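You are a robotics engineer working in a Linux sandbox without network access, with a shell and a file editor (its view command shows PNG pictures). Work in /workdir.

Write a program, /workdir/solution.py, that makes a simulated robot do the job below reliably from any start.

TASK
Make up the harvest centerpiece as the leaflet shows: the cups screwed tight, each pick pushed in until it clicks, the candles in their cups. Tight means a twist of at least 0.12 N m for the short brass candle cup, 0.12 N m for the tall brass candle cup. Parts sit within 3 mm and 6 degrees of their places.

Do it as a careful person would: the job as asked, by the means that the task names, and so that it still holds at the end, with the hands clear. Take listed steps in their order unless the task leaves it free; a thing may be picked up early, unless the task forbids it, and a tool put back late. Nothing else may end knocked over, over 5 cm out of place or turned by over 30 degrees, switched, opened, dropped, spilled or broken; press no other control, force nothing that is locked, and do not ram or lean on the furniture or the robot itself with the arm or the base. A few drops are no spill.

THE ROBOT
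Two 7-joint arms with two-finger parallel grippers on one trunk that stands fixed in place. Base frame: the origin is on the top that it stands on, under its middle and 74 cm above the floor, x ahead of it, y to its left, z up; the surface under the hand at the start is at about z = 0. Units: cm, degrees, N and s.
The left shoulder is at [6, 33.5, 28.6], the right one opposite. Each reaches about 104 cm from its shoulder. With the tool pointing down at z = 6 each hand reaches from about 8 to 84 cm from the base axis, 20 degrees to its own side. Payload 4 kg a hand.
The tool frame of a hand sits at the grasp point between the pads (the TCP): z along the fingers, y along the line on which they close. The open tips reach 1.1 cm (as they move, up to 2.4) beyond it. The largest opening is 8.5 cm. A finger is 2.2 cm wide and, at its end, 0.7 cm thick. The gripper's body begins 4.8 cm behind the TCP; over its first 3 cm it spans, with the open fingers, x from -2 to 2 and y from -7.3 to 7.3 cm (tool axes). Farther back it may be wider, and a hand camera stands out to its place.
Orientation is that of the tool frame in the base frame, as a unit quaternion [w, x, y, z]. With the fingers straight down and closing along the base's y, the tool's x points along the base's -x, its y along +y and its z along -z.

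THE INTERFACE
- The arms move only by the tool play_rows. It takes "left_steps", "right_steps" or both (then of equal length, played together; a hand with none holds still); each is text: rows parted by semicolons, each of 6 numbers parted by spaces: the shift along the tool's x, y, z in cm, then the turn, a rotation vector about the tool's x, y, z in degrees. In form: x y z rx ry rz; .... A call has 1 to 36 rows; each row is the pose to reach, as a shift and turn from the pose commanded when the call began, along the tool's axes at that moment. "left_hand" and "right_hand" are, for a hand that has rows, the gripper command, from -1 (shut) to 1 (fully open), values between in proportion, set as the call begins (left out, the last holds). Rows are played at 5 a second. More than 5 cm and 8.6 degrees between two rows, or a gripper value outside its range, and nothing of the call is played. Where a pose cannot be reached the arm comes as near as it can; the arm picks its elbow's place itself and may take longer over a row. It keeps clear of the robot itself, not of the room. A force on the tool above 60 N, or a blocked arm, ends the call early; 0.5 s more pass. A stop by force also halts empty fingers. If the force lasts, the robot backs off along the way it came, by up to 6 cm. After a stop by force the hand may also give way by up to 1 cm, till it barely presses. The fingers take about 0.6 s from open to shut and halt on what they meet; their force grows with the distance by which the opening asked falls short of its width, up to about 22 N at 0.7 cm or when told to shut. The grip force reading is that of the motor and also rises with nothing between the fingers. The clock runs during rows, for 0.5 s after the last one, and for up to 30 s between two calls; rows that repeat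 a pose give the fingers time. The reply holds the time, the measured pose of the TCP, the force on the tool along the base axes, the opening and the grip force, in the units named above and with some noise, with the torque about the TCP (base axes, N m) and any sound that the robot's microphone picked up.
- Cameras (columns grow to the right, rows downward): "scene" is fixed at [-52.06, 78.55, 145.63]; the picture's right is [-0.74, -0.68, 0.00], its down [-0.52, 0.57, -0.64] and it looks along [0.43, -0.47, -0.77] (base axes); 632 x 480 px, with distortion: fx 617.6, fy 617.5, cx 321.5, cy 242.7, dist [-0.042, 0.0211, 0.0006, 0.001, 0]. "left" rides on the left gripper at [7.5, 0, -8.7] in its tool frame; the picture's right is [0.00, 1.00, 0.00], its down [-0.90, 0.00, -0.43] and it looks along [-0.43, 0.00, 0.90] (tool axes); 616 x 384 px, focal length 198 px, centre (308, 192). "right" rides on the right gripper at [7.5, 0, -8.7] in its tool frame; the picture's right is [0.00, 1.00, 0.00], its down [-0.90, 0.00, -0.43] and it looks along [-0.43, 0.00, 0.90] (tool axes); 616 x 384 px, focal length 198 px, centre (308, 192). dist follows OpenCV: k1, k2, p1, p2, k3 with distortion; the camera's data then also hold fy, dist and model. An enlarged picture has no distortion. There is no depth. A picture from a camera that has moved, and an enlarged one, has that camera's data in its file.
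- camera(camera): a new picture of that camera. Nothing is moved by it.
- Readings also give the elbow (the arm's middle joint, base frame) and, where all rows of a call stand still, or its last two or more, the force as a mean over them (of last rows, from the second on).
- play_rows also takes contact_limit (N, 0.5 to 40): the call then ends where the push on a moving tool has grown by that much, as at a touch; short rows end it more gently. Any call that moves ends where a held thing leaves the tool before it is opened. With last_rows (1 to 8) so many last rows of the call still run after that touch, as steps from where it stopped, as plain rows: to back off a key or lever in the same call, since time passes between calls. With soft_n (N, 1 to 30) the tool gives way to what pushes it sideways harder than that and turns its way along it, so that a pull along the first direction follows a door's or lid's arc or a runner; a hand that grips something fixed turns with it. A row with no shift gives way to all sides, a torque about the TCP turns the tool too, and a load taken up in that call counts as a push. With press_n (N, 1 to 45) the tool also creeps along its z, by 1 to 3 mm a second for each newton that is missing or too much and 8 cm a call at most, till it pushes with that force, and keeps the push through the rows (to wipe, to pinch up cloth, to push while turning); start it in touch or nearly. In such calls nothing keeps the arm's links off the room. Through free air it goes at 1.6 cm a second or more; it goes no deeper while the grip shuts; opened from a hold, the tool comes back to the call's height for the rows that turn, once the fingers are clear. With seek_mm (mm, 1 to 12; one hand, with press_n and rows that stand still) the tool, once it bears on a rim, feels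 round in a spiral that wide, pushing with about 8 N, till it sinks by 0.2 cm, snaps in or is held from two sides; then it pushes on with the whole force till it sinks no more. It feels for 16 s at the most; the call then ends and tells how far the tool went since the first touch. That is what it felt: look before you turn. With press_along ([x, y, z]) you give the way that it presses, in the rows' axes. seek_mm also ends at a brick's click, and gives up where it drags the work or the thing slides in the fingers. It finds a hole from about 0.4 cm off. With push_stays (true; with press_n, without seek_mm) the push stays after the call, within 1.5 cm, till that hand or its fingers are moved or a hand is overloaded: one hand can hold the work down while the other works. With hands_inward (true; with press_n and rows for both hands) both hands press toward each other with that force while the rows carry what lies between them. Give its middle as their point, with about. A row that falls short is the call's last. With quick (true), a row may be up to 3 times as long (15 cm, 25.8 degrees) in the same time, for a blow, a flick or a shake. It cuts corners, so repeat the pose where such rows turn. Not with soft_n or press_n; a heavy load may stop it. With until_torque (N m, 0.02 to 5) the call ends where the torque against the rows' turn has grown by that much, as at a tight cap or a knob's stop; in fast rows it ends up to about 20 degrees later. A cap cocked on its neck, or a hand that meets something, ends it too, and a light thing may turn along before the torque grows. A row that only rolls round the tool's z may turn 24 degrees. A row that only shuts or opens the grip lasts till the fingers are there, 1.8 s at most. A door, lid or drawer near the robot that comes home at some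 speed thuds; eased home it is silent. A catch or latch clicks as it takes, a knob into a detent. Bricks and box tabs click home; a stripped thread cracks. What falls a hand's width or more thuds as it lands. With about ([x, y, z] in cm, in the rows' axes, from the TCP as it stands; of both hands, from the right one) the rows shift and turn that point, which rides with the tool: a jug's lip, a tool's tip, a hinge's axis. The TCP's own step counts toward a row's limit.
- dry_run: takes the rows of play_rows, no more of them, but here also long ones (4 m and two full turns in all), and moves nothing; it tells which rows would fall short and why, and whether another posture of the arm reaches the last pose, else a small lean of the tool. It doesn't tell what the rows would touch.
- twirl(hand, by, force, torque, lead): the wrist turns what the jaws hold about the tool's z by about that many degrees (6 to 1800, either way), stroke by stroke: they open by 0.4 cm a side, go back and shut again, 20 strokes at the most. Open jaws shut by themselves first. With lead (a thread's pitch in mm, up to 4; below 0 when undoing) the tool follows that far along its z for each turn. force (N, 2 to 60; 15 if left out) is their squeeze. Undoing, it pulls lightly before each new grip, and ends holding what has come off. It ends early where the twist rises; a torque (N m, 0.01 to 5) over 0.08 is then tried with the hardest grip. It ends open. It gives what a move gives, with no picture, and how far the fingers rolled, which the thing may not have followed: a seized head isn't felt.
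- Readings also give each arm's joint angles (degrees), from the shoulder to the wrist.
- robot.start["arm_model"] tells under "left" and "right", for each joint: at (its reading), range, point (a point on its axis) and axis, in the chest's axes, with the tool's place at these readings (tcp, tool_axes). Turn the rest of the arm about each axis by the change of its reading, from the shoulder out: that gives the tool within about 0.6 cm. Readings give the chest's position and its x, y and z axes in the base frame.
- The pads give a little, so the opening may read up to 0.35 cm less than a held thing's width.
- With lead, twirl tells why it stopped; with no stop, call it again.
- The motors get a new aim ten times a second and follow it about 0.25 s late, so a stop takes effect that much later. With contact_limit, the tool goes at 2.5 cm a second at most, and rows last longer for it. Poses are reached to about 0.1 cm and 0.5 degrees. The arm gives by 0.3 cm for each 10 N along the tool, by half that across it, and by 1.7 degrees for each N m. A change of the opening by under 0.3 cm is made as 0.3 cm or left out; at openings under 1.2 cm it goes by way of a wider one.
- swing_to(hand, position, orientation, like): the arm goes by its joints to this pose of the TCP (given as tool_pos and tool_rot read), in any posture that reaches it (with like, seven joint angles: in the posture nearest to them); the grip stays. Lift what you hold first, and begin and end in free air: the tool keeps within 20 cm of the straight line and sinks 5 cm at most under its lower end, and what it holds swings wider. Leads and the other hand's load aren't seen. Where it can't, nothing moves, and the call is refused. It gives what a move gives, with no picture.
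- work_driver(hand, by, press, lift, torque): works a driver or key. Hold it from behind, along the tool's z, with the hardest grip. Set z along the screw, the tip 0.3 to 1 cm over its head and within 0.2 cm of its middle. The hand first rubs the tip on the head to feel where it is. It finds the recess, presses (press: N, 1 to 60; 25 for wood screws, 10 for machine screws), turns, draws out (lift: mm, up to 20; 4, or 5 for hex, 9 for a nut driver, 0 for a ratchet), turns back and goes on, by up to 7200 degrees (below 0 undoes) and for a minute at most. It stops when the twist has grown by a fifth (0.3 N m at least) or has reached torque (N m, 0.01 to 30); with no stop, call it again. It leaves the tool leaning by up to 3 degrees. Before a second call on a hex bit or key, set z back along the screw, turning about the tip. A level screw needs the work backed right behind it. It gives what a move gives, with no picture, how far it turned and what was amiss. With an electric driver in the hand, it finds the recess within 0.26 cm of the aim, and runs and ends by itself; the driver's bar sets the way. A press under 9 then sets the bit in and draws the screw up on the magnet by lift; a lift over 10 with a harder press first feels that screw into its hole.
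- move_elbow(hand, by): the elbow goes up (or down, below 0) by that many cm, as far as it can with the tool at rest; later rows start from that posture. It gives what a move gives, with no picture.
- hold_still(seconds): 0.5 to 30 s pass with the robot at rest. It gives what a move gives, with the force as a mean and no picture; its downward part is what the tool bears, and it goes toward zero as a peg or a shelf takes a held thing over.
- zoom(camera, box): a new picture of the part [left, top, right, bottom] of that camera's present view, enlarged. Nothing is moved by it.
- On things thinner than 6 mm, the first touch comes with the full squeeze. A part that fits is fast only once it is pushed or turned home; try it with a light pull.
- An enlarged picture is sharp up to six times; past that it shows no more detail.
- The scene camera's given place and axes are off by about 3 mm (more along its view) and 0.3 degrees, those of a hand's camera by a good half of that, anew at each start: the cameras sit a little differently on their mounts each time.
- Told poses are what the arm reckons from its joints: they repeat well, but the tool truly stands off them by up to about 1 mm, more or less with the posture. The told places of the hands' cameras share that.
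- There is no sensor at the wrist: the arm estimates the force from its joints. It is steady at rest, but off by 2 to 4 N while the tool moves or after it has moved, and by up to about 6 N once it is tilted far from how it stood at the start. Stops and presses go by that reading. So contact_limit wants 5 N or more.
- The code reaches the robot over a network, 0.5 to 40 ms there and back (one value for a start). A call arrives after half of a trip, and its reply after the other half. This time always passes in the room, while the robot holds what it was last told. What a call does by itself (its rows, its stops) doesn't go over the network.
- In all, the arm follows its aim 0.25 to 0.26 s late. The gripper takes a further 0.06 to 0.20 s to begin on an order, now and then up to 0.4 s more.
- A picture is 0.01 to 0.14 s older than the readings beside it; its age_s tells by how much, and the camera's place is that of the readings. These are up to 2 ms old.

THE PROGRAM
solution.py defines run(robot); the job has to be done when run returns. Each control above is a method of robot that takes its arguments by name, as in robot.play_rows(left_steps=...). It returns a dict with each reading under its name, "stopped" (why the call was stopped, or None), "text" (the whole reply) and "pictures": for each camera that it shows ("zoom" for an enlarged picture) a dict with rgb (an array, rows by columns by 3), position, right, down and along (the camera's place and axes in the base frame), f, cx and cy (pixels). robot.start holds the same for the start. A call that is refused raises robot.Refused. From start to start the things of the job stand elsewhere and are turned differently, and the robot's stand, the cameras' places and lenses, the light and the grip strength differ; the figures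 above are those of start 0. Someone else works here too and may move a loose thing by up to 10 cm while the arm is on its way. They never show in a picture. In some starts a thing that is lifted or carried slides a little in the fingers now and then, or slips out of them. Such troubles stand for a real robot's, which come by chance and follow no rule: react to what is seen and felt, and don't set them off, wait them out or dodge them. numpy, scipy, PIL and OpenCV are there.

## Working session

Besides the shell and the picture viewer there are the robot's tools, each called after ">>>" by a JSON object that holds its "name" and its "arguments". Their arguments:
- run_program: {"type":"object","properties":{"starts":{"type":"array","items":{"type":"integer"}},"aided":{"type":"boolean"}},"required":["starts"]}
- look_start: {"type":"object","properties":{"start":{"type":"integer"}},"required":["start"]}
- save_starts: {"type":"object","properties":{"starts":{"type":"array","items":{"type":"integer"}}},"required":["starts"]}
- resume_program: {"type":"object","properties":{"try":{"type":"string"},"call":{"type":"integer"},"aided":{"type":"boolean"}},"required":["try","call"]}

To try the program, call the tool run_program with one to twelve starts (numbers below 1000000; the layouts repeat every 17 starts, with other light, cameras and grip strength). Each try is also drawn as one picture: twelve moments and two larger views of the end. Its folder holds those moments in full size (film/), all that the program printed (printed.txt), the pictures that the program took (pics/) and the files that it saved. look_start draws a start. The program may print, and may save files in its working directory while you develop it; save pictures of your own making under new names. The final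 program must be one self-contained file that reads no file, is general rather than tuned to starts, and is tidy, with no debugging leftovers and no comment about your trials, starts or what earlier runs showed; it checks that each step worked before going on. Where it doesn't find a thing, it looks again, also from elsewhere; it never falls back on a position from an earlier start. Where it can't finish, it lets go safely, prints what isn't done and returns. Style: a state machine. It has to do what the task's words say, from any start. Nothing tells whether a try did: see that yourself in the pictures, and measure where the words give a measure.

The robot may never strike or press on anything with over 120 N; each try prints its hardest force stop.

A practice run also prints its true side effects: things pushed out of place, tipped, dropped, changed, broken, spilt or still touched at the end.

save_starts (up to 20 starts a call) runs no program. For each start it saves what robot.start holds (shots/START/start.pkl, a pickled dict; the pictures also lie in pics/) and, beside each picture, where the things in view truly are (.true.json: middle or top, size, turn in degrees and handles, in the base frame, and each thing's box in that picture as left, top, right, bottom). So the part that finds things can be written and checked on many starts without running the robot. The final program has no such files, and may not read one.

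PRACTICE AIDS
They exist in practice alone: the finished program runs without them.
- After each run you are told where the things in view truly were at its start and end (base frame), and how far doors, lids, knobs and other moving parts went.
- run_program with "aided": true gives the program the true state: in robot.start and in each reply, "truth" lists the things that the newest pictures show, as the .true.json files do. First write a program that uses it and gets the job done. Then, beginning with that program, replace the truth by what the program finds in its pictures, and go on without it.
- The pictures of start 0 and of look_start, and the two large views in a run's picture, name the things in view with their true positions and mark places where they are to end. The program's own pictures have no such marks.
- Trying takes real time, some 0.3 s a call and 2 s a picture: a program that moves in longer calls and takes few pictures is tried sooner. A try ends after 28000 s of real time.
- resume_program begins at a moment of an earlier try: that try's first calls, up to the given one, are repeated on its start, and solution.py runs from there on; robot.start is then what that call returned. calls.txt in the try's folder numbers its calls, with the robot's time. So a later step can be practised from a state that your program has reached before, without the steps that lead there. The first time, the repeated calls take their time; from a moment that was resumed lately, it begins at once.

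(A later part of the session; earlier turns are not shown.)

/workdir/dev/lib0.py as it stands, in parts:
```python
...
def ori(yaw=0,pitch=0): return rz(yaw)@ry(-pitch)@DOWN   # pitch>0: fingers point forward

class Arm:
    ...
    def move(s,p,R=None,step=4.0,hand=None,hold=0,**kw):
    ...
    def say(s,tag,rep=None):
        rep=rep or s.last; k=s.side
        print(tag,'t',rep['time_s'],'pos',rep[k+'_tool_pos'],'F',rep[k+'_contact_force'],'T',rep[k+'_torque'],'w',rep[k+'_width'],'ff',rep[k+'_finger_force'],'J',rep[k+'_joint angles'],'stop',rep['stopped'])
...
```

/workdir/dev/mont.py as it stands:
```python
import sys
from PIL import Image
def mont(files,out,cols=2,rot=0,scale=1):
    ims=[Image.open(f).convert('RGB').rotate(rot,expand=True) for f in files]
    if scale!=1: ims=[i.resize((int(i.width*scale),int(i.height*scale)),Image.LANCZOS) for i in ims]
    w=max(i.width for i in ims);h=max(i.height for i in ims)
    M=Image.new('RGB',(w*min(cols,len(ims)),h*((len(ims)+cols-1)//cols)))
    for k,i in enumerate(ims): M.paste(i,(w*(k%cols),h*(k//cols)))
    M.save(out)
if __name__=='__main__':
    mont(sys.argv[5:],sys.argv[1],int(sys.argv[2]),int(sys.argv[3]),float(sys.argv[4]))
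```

View /workdir/dev/a.png

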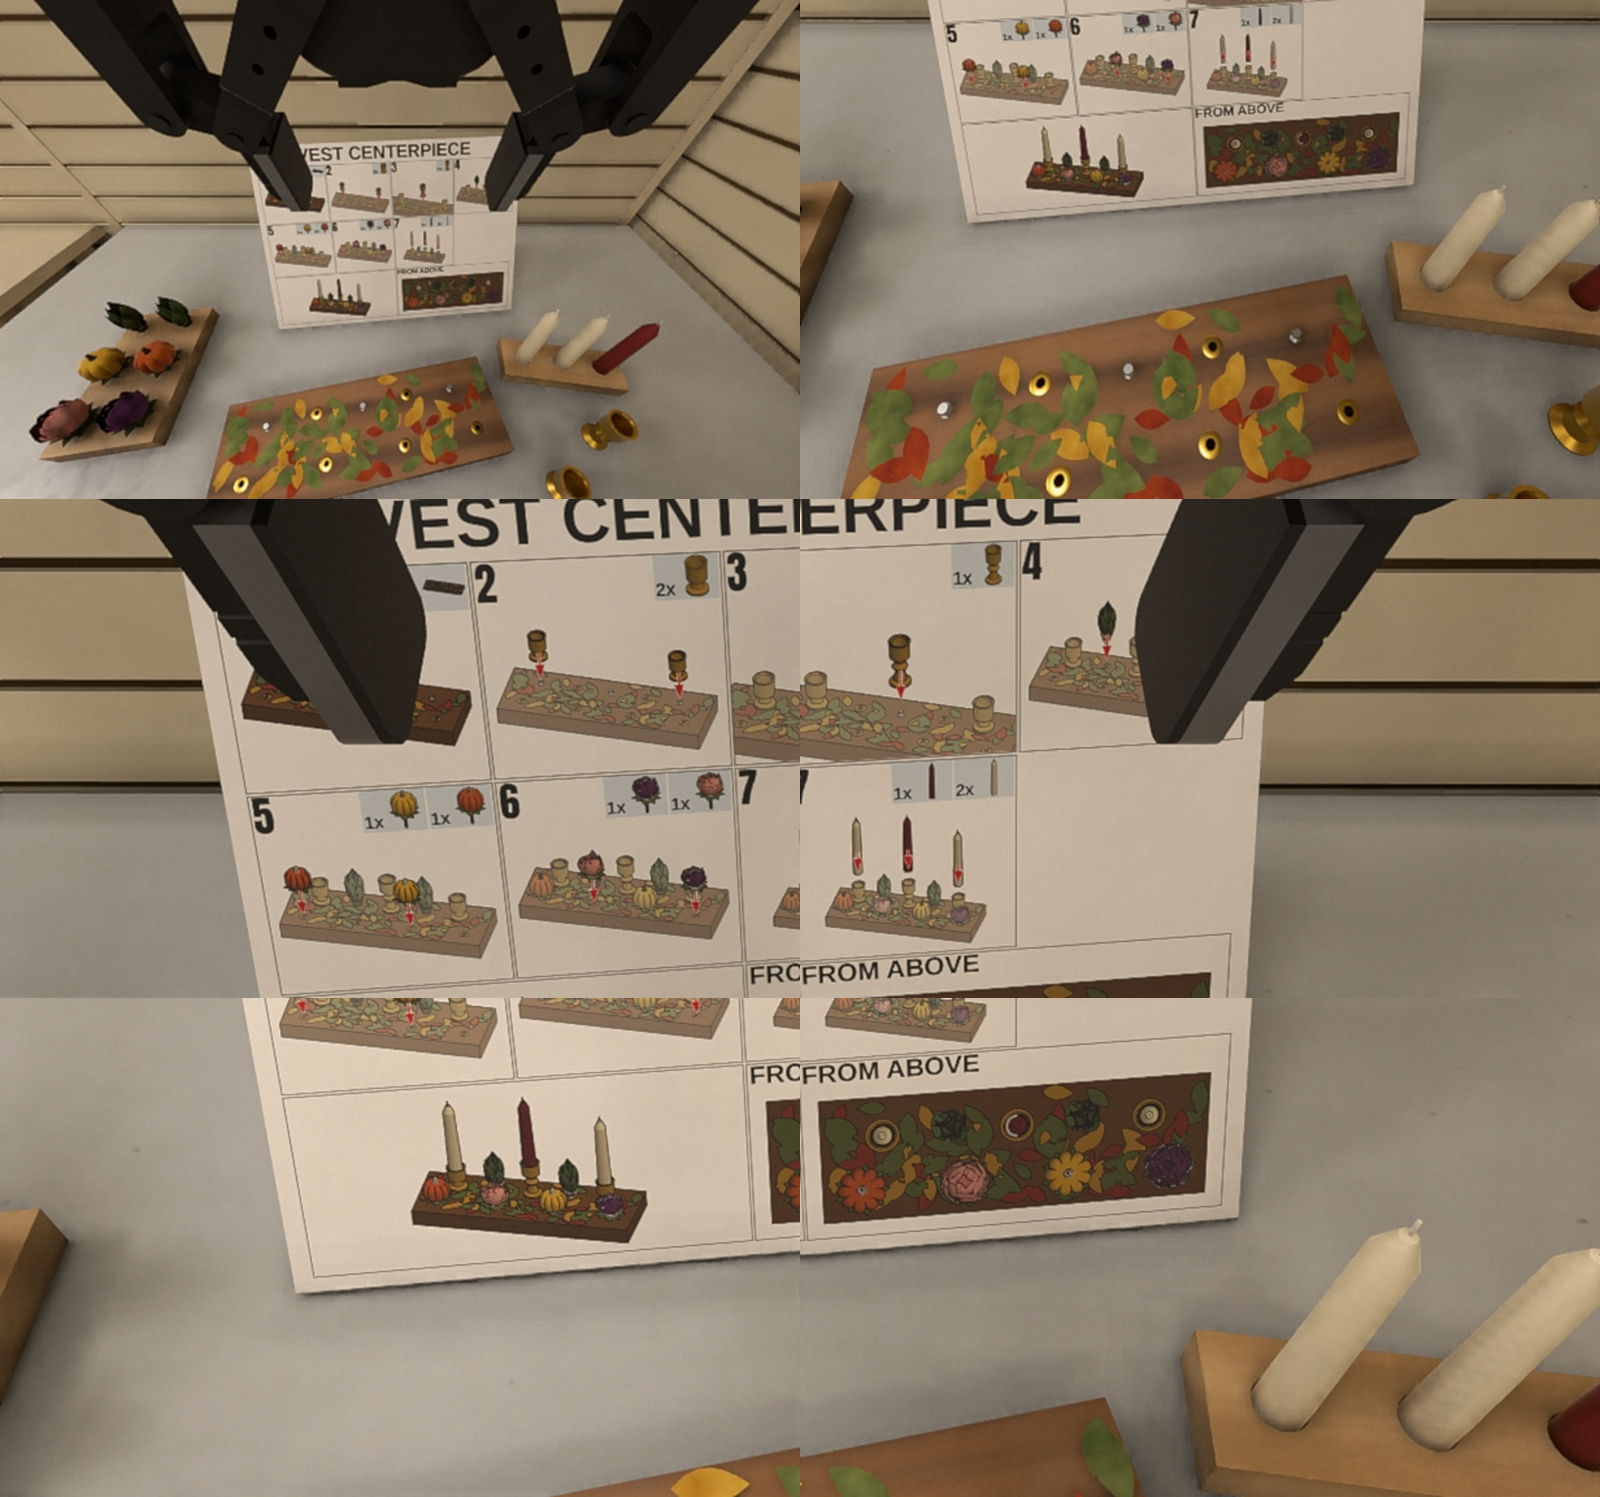

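View /workdir/dev/b.png

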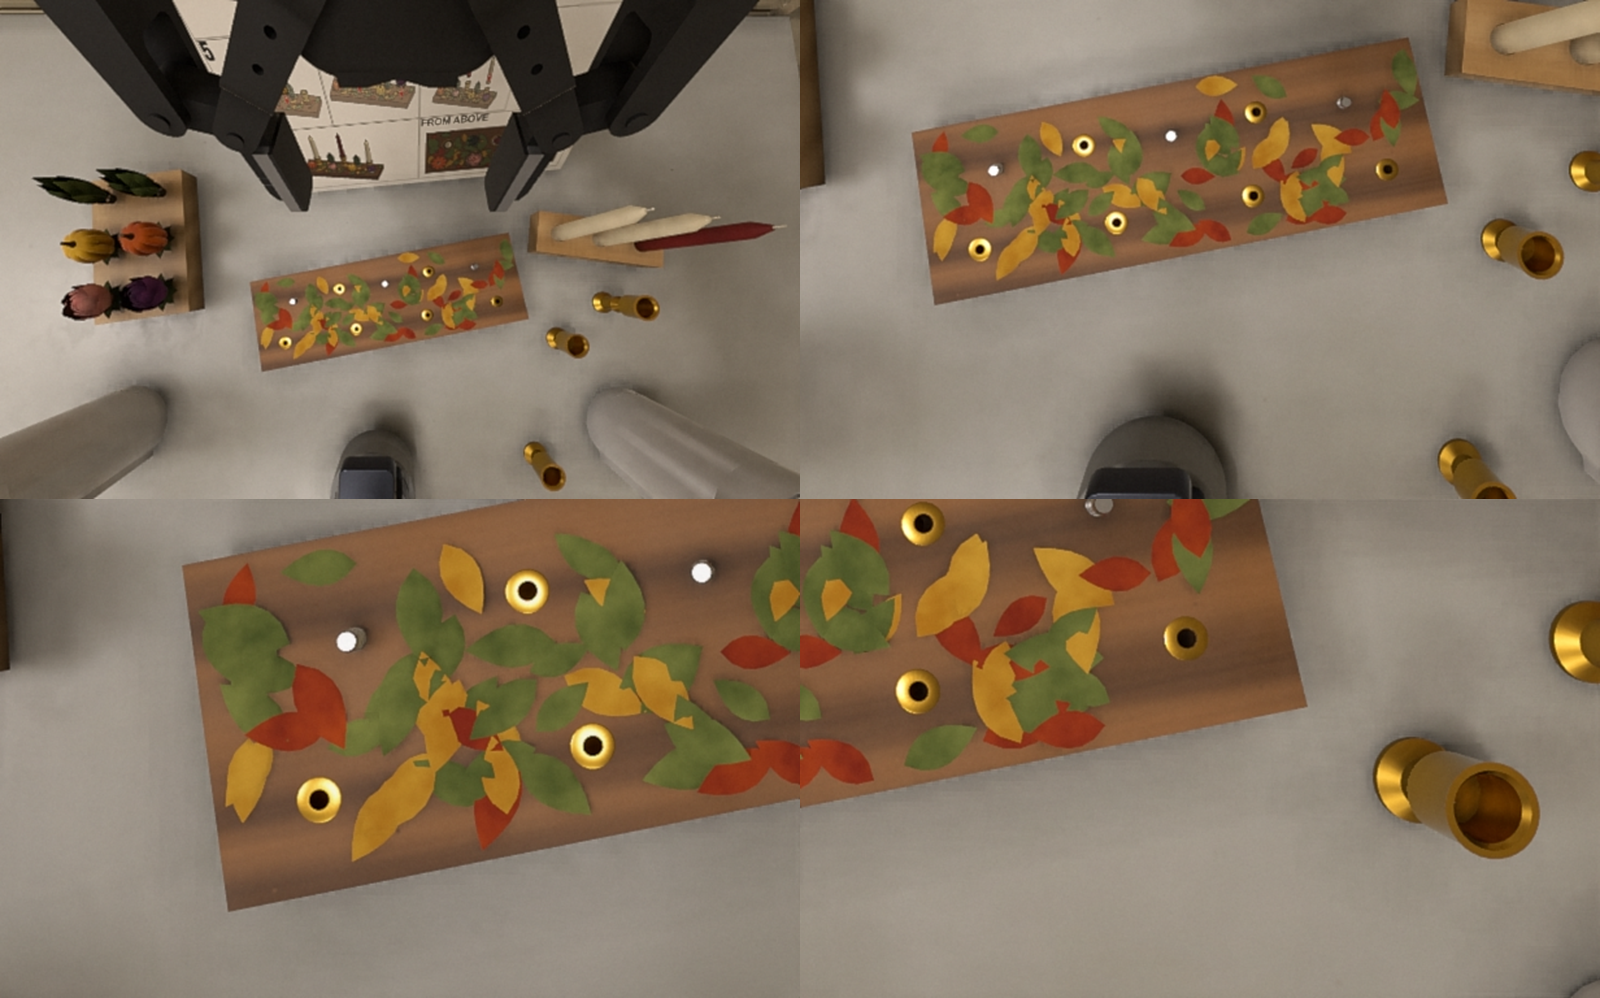

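```bash
cd /workdir; cat > dev/leaf.py <<'EOF'
import pickle,json,numpy as np,cv2
def proj(c,P):
    d=P-c['position']; z=d@c['along']
    return np.stack([c['cx']+c['f']*(d@c['right'])/z,c['cy']+c['f']*(d@c['down'])/z],-1)
tiles=[]
for s in range(17):
    d=pickle.load(open(f'shots/{s}/start.pkl','rb'))
    T={x['name']:x for x in json.load(open(f'shots/{s}/pics/000_scene.true.json'))['things']}
    l=T['centerpiece leaflet']; a=np.radians(l['yaw']); u=np.array([np.cos(a),np.sin(a),0]); v=np.array([-np.sin(a),np.cos(a),0])
    c=np.array(l['centre'])*[1,1,0]
    U,V=np.meshgrid(np.linspace(-21,21,420),np.linspace(1,0,300))
    P=c+U[...,None]*u+(-9.6+V[...,None]*15)*v+V[...,None]*np.array([0,0,26.5])
    cam=d['pictures']['right']; px=proj(cam,P).astype(np.float32)
    tiles.append(cv2.remap(cam['rgb'],px[...,0],px[...,1],cv2.INTER_CUBIC)[130:])
tiles+= [tiles[0]*0]*3
M=np.vstack([np.hstack(tiles[i:i+4]) for i in range(0,20,4)])
cv2.imwrite('dev/a.png',M[...,::-1])
EOF
python3 dev/leaf.py
```

```text
(no output)
```

View /workdir/dev/a.png

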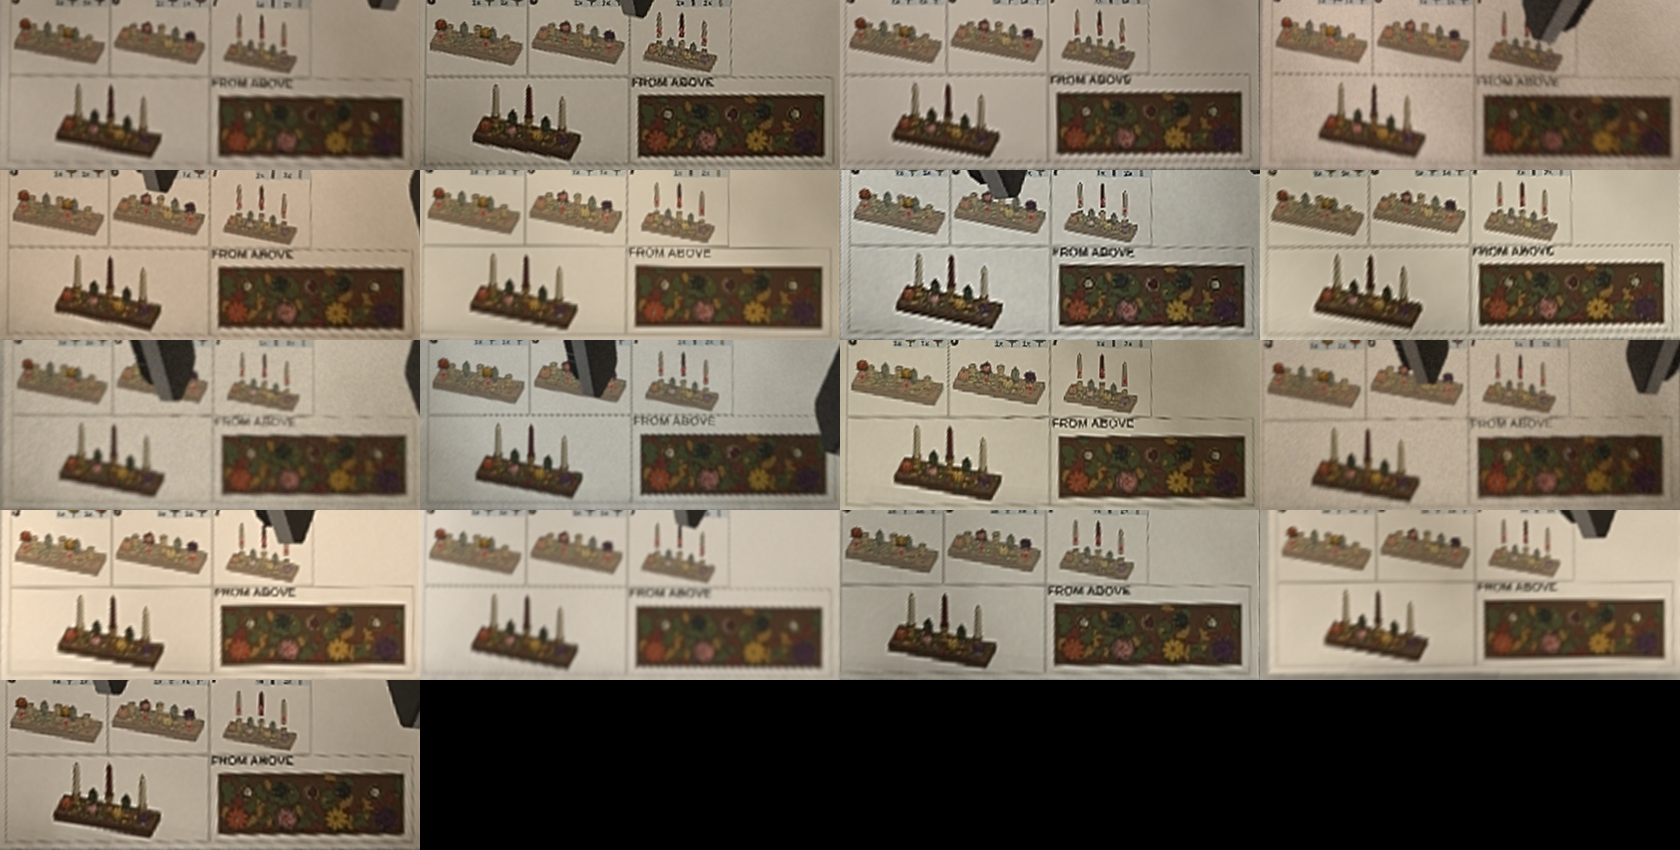

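>>> {"name": "look_start", "arguments": {"start": 1}}

```text
time_s: 0.0
left_tool_pos: [20.9, 78.13, 25.25]
left_tool_rot: [0.0, 0.0, 1.0, 0.0]
left_contact_force: [0.0, 0.0, 0.0]
left_torque: [0.0, 0.0, 0.0]
left_width: 8.51
left_finger_force: 0.1
left_joint angles: [-58.4, 25.6, 20.6, 84.8, -9.2, 71.3, -99.9]
left_elbow: [15.12, 48.98, 66.38]
right_tool_pos: [37.64, 0.19, 32.1]
right_tool_rot: [-0.001, 0.001, 1.0, 0.001]
right_contact_force: [0.0, 0.0, 0.0]
right_torque: [0.0, 0.0, 0.0]
right_width: 8.51
right_finger_force: 0.1
right_joint angles: [45.9, 20.6, -0.3, 78.4, 0.0, 81.0, 133.7]
right_elbow: [16.7, -22.7, 68.01]
chest position: [0.0, -0.0, 28.57]
chest axes: [[1.0, 0.0, 0.0], [0.0, 1.0, 0.0], [0.0, 0.0, 1.0]]
pictures: runs/003_start1/pics/000_scene.png, runs/003_start1/pics/000_right.png, runs/003_start1/pics/000_left.png
```

View /workdir/runs/003_start1/pics/000_scene.png

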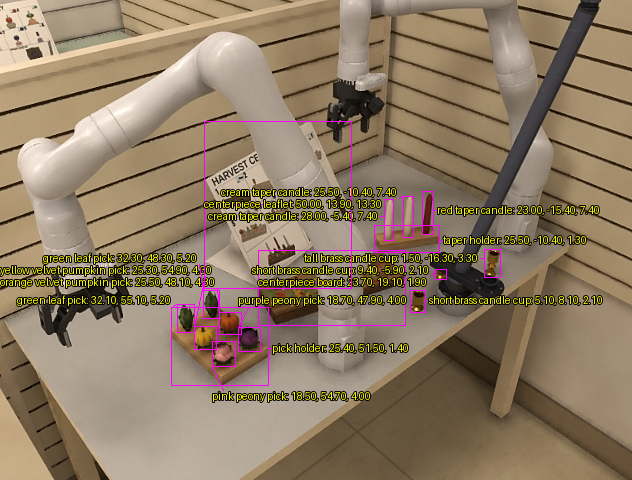

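View /workdir/runs/002_start0/film.png

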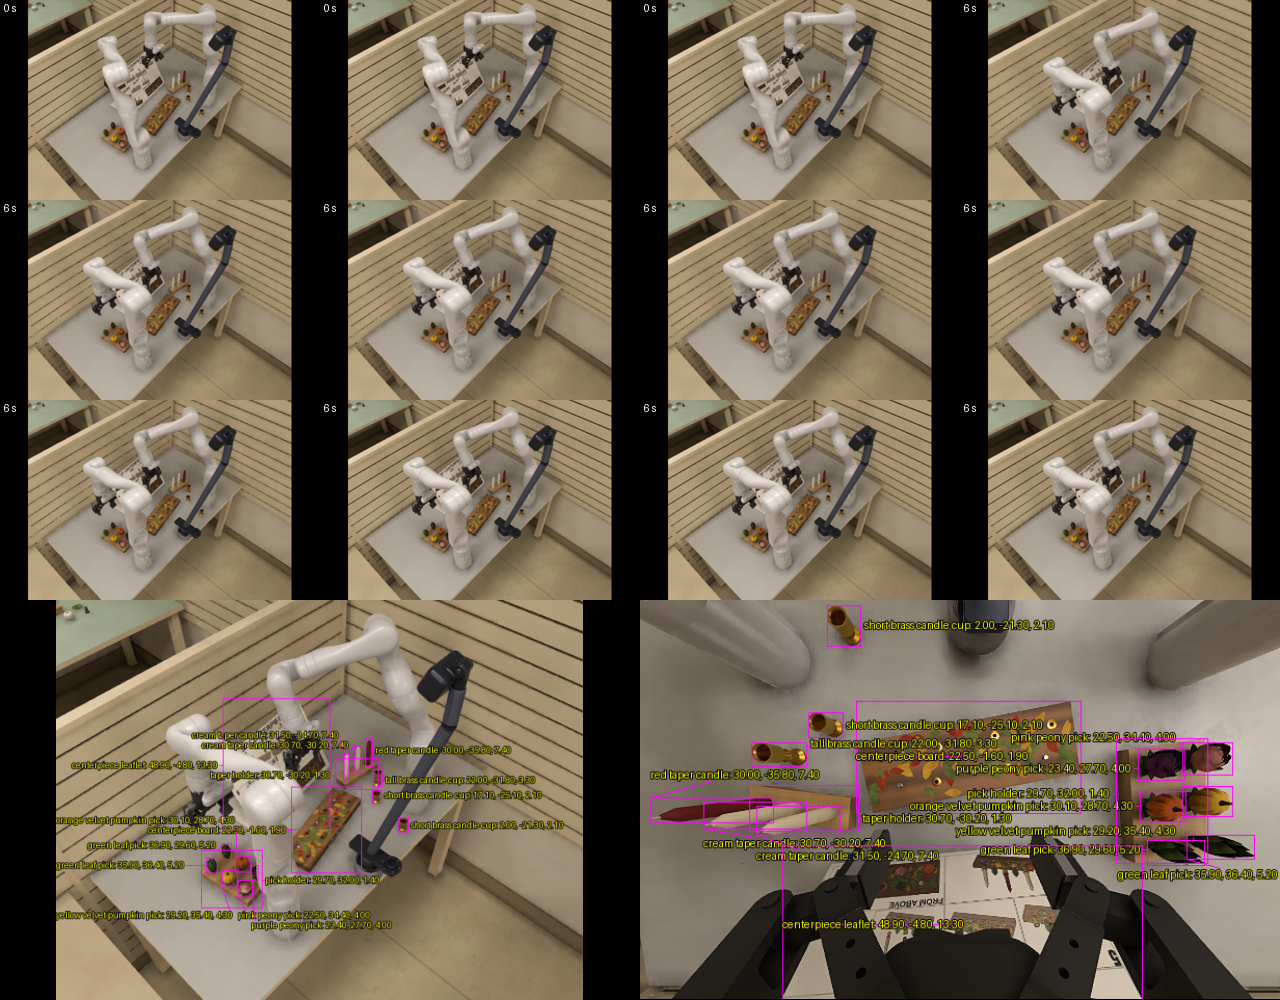

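```bash
cd /workdir; cat >> dev/lib0.py <<'EOF'
CAMP=np.array([7.5,0,-8.7]); CAMA=np.array([-0.4305,0,0.9026]); CAMD=np.array([-0.9026,0,-0.4305])
def cam_of(arm):
    return dict(position=arm.p+arm.R@CAMP,right=arm.R[:,1],down=arm.R@CAMD,along=arm.R@CAMA,f=198.2,cx=308.,cy=192.)
def proj(c,P):
    d=np.asarray(P,float)-c['position']; z=d@c['along']
    return np.stack([c['cx']+c['f']*(d@c['right'])/z,c['cy']+c['f']*(d@c['down'])/z],-1)
NPIC=[0]
def zoom_at(arm,P,mag,name=None):
    u,v=proj(cam_of(arm),P); w,h=308/mag,192/mag
    u=np.clip(u,w,616-w); v=np.clip(v,h,384-h)
    rep=arm.r.zoom(camera=arm.side,box=[float(u-w),float(v-h),float(u+w),float(v+h)])
    c=rep['pictures']['zoom']
    if name: pickle.dump(dict(c,truth=rep.get('truth'),tp=arm.last[arm.side+'_tool_pos'],tq=arm.last[arm.side+'_tool_rot']),open(name+'.pkl','wb')); cv2.imwrite(name+'.png',c['rgb'][...,::-1])
    return c
def view_pose(P,dist,yaw,pitch,off=0):
    R=ori(yaw,pitch); a=R@CAMA
    return np.array(P)-a*dist-R@CAMP,R
EOF
cat > dev/e2.py <<'EOF'
def run(robot):
    L=Arm(robot,'left'); Rr=Arm(robot,'right')
    Rr.move([35,-35,38]); Rr.say('r')
    # picks seen from the right side by the left hand
    L.move([30,10,33],ori(45,0));L.say('a')
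    L.move([29,8,22],ori(98,25));L.say('a')
    zoom_at(L,[30,30,5],1,'p_all')
    for n,P in dict(orange=[30.1,28.7,5],purple=[23.4,27.7,5],leaf=[36.9,29.6,6]).items(): zoom_at(L,P,4,'p1_'+n)
    L.move([29.5,19,15],ori(98,50));L.say('a')
    for n,P in dict(orange=[30.1,28.7,5],purple=[23.4,27.7,5],leaf=[36.9,29.6,6]).items(): zoom_at(L,P,3,'p2_'+n)
    L.move([30,10,30],ori(45,0));L.say('a')
    L.move([26,5,16],ori(11,0));L.say('a')
    zoom_at(L,[22,0,3],1,'b_all')
    zoom_at(L,[24.9,-1.1,3],6,'b_stud')
    zoom_at(L,[23.9,4.5,3],6,'b_eye')
    L.move([22,-14,25],ori(-60,0));L.say('a')
    L.move([20,-19,14],ori(-80,40));L.say('a')
    zoom_at(L,[17.1,-25.1,2.1],4,'c_short')
    zoom_at(L,[22,-31.8,3.3],4,'c_tall')
    L.move([22,-14,25],ori(-60,0));L.say('a')
    L.move([25,-5,35],ori(-90,0));L.say('a')
    L.move([25,-5,35],ori(-170,20));L.say('a')
    zoom_at(L,[0,0,15],1,'pole1')
    L.move([30,15,45],ori(-150,50));L.say('a')
    zoom_at(L,[0,0,15],1,'pole2')
EOF
cat dev/lib0.py dev/e2.py > solution.py
```

```text
(no output)
```

>>> {"name": "run_program", "arguments": {"starts": [0], "aided": true}}

```text
start 0: the program ran to its end; ended at 26 s after 26 calls; force stops 0; side effects: none; picture: runs/004_start0/film.png
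truly, at the start (base frame, cm): centerpiece board middle [22.5, -1.6, 1.9], turned -79.0 degrees; cream taper candle middle [30.7, -30.2, 7.4], turned -97.0 degrees; red taper candle middle [30.0, -35.8, 7.4], turned -97.0 degrees; cream taper candle middle [31.5, -24.7, 7.4], turned -97.0 degrees; short brass candle cup middle [2.0, -21.3, 2.1], turned -67.0 degrees; tall brass candle cup middle [22.0, -31.8, 3.3], turned -92.0 degrees; short brass candle cup middle [17.1, -25.1, 2.1], turned -107.0 degrees; orange velvet pumpkin pick middle [30.1, 28.7, 4.3], turned -82.0 degrees; pink peony pick middle [22.5, 34.4, 4.0], turned -82.0 degrees; yellow velvet pumpkin pick middle [29.2, 35.4, 4.3], turned -82.0 degrees; purple peony pick middle [23.4, 27.7, 4.0], turned -82.0 degrees; green leaf pick middle [35.9, 36.4, 5.2], turned -82.0 degrees; green leaf pick middle [36.9, 29.6, 5.2], turned -82.0 degrees; centerpiece leaflet middle [48.9, -4.8, 13.3], turned -84.0 degrees; pick holder middle [29.7, 32.0, 1.4], turned -82.0 degrees; taper holder middle [30.7, -30.2, 1.3], turned -97.0 degrees
truly, at the end (base frame, cm): centerpiece board middle [22.5, -1.6, 1.9], turned -79.0 degrees; cream taper candle middle [30.7, -30.2, 7.4], turned -97.0 degrees; red taper candle middle [30.0, -35.8, 7.4], turned -97.0 degrees; cream taper candle middle [31.5, -24.7, 7.4], turned -97.0 degrees; short brass candle cup middle [2.0, -21.3, 2.1], turned -67.0 degrees; tall brass candle cup middle [22.0, -31.8, 3.3], turned -92.0 degrees; short brass candle cup middle [17.1, -25.1, 2.1], turned -107.0 degrees; orange velvet pumpkin pick middle [30.1, 28.7, 4.3], turned -82.0 degrees; pink peony pick middle [22.5, 34.4, 4.0], turned -82.0 degrees; yellow velvet pumpkin pick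 middle [29.2, 35.4, 4.3], turned -82.0 degrees; purple peony pick middle [23.4, 27.7, 4.0], turned -82.0 degrees; green leaf pick middle [35.9, 36.4, 5.2], turned -82.0 degrees; green leaf pick middle [36.9, 29.6, 5.2], turned -82.0 degrees; taper holder middle [30.7, -30.2, 1.3], turned -97.0 degrees; centerpiece leaflet middle [48.9, -4.8, 13.3], turned -84.0 degrees
r t 3.8 pos [34.97, -34.99, 37.99] F [-0.2, 0.9, 0.0] T [-0.15, -0.15, -0.12] w 8.52 ff 0.1 J [58.5, -8.6, 54.4, 97.6, 6.8, 87.4, 175.2] stop None
a t 5.7 pos [29.94, 10.01, 32.98] F [0.2, 0.4, 0.9] T [-0.16, 0.11, -0.19] w 8.52 ff 0.2 J [17.2, 4.6, -28.9, 98.2, 2.5, 77.7, 88.7] stop None
a t 7.8 pos [28.96, 7.96, 22.0] F [0.7, -0.7, 1.1] T [0.03, 0.22, -0.14] w 8.52 ff 0.0 J [44.1, 27.8, -18.7, 94.4, 16.7, 83.9, 13.8] stop None
a t 9.3 pos [29.5, 19.05, 14.91] F [0.9, 0.1, 1.1] T [-0.1, 0.27, -0.15] w 8.52 ff 0.1 J [45.9, 42.2, -12.5, 102.6, 25.7, 86.0, 9.0] stop None
a t 11.8 pos [30.08, 9.95, 30.02] F [0.7, 0.7, -0.6] T [-0.2, 0.18, -0.07] w 8.52 ff 0.0 J [10.1, 6.5, -37.1, 102.4, 4.2, 72.1, 86.9] stop None
a t 13.4 pos [25.99, 4.98, 15.98] F [-0.1, -0.2, 1.4] T [0.01, 0.08, -0.1] w 8.52 ff 0.1 J [22.3, 21.9, -41.5, 116.8, 19.5, 48.1, 93.9] stop None
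a t 15.9 pos [22.03, -14.04, 24.93] F [0.2, -0.2, -0.1] T [0.01, 0.26, -0.1] w 8.52 ff 0.2 J [40.4, 39.6, -57.4, 78.5, 33.1, 79.6, 142.3] stop None
a t 18.3 pos [20.03, -18.99, 13.99] F [-0.5, 0.6, 0.8] T [-0.05, -0.16, -0.06] w 8.52 ff 0.1 J [33.2, 42.5, -56.5, 123.5, 119.2, 30.7, 79.7] stop None
a t 21.0 pos [21.92, -14.01, 24.96] F [-0.3, -0.9, -0.9] T [0.09, -0.06, -0.06] w 8.52 ff 0.0 J [38.4, 41.5, -62.4, 78.9, 36.2, 80.7, 140.2] stop None
a t 22.5 pos [25.01, -5.0, 34.96] F [-1.1, -0.1, -0.4] T [0.04, -0.16, -0.15] w 8.52 ff 0.1 J [19.4, 36.3, -83.0, 78.8, 36.3, 95.1, 172.9] stop None
a t 24.0 pos [24.87, -4.94, 34.87] F [-0.1, 0.6, 0.0] T [-0.05, 0.01, -0.1] w 8.52 ff 0.1 J [23.1, 64.2, -124.0, 81.3, 61.7, 117.2, 175.2] stop None
a t 25.8 pos [11.39, 8.67, 47.53] F [-0.8, -0.9, -0.1] T [0.08, -0.11, -0.09] w 8.52 ff 0.0 J [-9.1, 49.1, -161.7, 106.0, 45.3, 96.5, 137.6] stop None
```

```bash
cd /workdir; ls runs/004_start0 runs/004_start0/*/ | tr '\n' ' '; P=runs/004_start0; python3 dev/mont.py dev/a.png 3 180 1 $P/p_all.png $P/p1_orange.png $P/p1_purple.png $P/p2_orange.png $P/p2_purple.png $P/p2_leaf.png $P/b_all.png $P/b_stud.png $P/b_eye.png $P/c_short.png $P/c_tall.png $P/pole1.png
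```

```text
runs/004_start0: b_all.pkl b_all.png b_eye.pkl b_eye.png b_stud.pkl b_stud.png c_short.pkl c_short.png c_tall.pkl c_tall.png calls.txt film film.png p1_leaf.pkl p1_leaf.png p1_orange.pkl p1_orange.png p1_purple.pkl p1_purple.png p2_leaf.pkl p2_leaf.png p2_orange.pkl p2_orange.png p2_purple.pkl p2_purple.png p_all.pkl p_all.png pics pole1.pkl pole1.png pole2.pkl pole2.png printed.txt solution.py  runs/004_start0/film/: 00_0s.png 01_0s.png 02_6s.png 03_6s.png 04_12s.png 05_12s.png 06_18s.png 07_18s.png 08_24s.png 09_24s.png 10_26s.png 11_26s.png  runs/004_start0/pics/: 000_left.json 000_left.png 000_right.json 000_right.png 000_scene.json 000_scene.png 005_zoom.json 005_zoom.png 006_zoom.json 006_zoom.png 007_zoom.json 007_zoom.png 008_zoom.json 008_zoom.png 010_zoom.json 010_zoom.png 011_zoom.json 011_zoom.png 012_zoom.json 012_zoom.png 016_zoom.json 016_zoom.png 017_zoom.json 017_zoom.png 018_zoom.json 018_zoom.png 022_zoom.json 022_zoom.png 023_zoom.json 023_zoom.png 028_zoom.json 028_zoom.png 030_zoom.json 030_zoom.png 
```

View /workdir/dev/a.png

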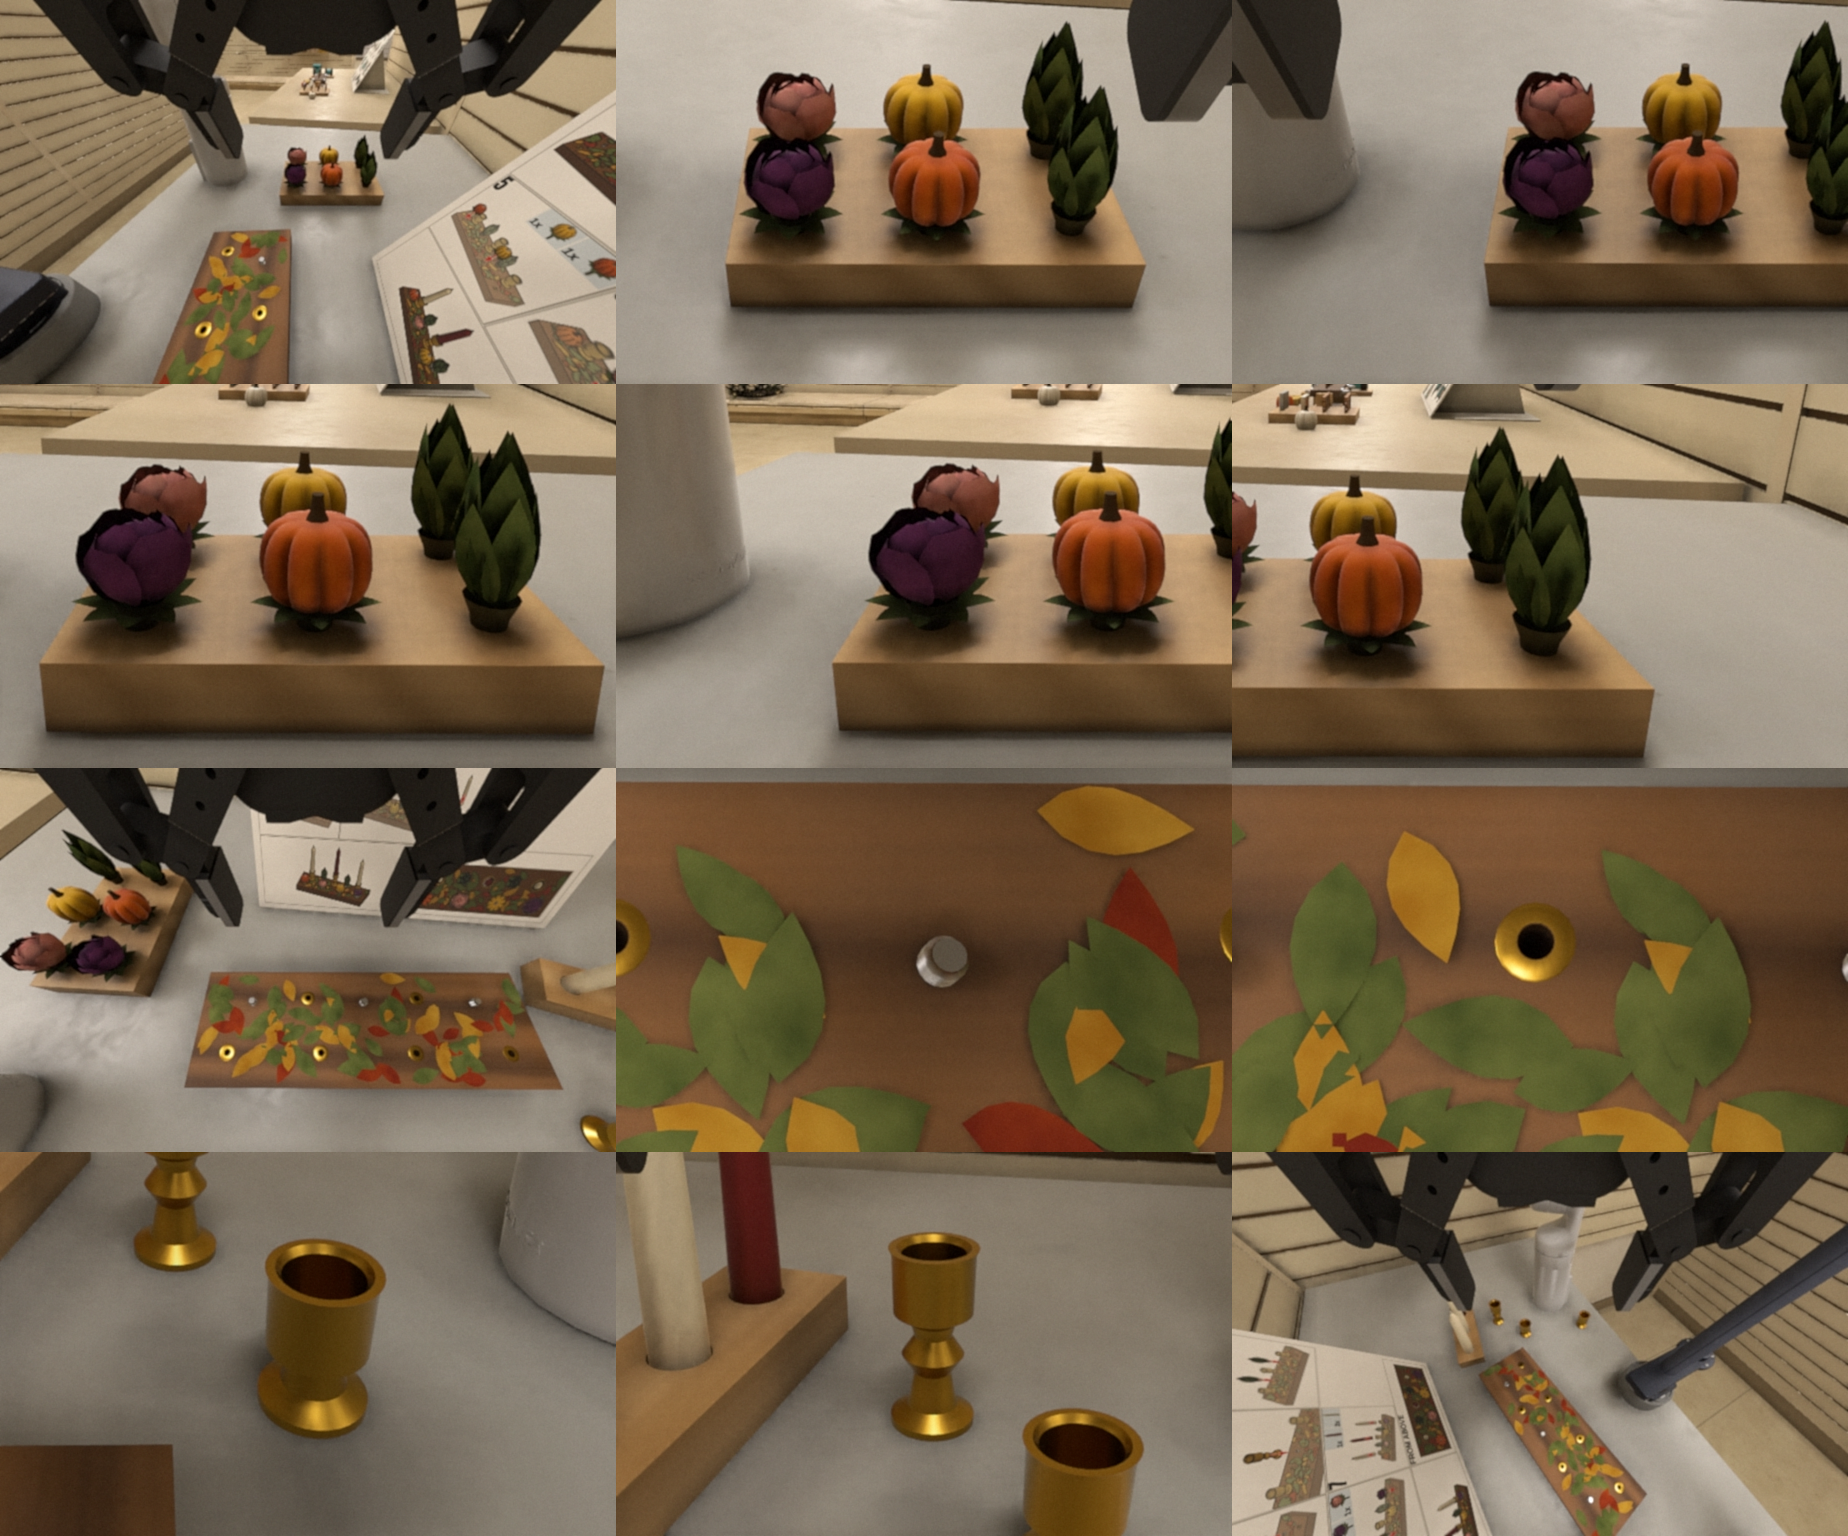

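```bash
cd /workdir; cat > dev/u.py <<'EOF'
import sys,pickle,json,numpy as np,cv2
sys.path.insert(0,'/workdir/dev')
from lib0 import *
def loadpic(base):
    c=json.load(open(base+'.json')); c={k:(np.array(v) if isinstance(v,list) else v) for k,v in c.items()}
    c['rgb']=cv2.imread(base+'.png')[...,::-1].copy(); return c
def ld(f): return pickle.load(open(f,'rb'))
def rect(c,o,u,v,ur,vr,ppc):
    U,V=np.meshgrid(np.arange(ur[0],ur[1],1/ppc),np.arange(vr[1],vr[0],-1/ppc))
    P=np.array(o,float)+U[...,None]*u+V[...,None]*v
    px=proj(c,P).astype(np.float32)
    return cv2.remap(c['rgb'],px[...,0]-.5,px[...,1]-.5,cv2.INTER_CUBIC)
def grid(im,ur,vr,ppc,st=1,col=(0,255,255)):
    o=im.copy()
    for x in np.arange(np.ceil(ur[0]/st)*st,ur[1],st):
        X=int(round((x-ur[0])*ppc)); cv2.line(o,(X,0),(X,im.shape[0]),col,1)
    for y in np.arange(np.ceil(vr[0]/st)*st,vr[1],st):
        Y=int(round((vr[1]-y)*ppc)); cv2.line(o,(0,Y),(im.shape[1],Y),col,1)
    o=cv2.addWeighted(o,.35,im,.65,0)
    for x in np.arange(np.ceil(ur[0]),ur[1],1): cv2.putText(o,'%d'%x,(int((x-ur[0])*ppc),12),0,.4,(255,255,255))
    for y in np.arange(np.ceil(vr[0]),vr[1],1): cv2.putText(o,'%d'%y,(0,int((vr[1]-y)*ppc)),0,.4,(255,255,255))
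    return o
def sv(f,im): cv2.imwrite(f,np.ascontiguousarray(im[...,::-1]))
def side(c,P,ur,vr,ppc):
    d=np.array(P)-c['position']; d[2]=0; d/=np.linalg.norm(d); u=np.array([d[1],-d[0],0])
    return grid(rect(c,[P[0],P[1],0],u,np.array([0,0,1.]),ur,vr,ppc),ur,vr,ppc,.5)
EOF
python3 - <<'EOF'
import sys; sys.path.insert(0,'/workdir/dev')
from u import *
c=loadpic('runs/002_start0/pics/014_zoom')
a=np.radians(-79); u=np.array([np.cos(a),np.sin(a),0]); v=np.array([-np.sin(a),np.cos(a),0])
im=grid(rect(c,[22.5,-1.6,3],u,v,(-19,19),(-7,7),45),(-19,19),(-7,7),45)
R='runs/004_start0/'
t=[side(ld(R+'c_short.pkl'),[17.1,-25.1,0],(-2.6,2.6),(-1,11),65),side(ld(R+'c_tall.pkl'),[22,-31.8,0],(-2.6,2.6),(-1,11),65),
side(ld(R+'p2_orange.pkl'),[30.1,28.7,0],(-2.6,2.6),(-1,11),65),side(ld(R+'p2_purple.pkl'),[23.4,27.7,0],(-2.6,2.6),(-1,11),65),side(ld(R+'p2_leaf.pkl'),[36.9,29.6,0],(-2.6,2.6),(-1,11),65)]
t=np.hstack(t); W=min(t.shape[1],im.shape[1])
sv('dev/a.png',np.vstack([im[:,:W],t[:,:W]]))
EOF
```

```text
(no output)
```

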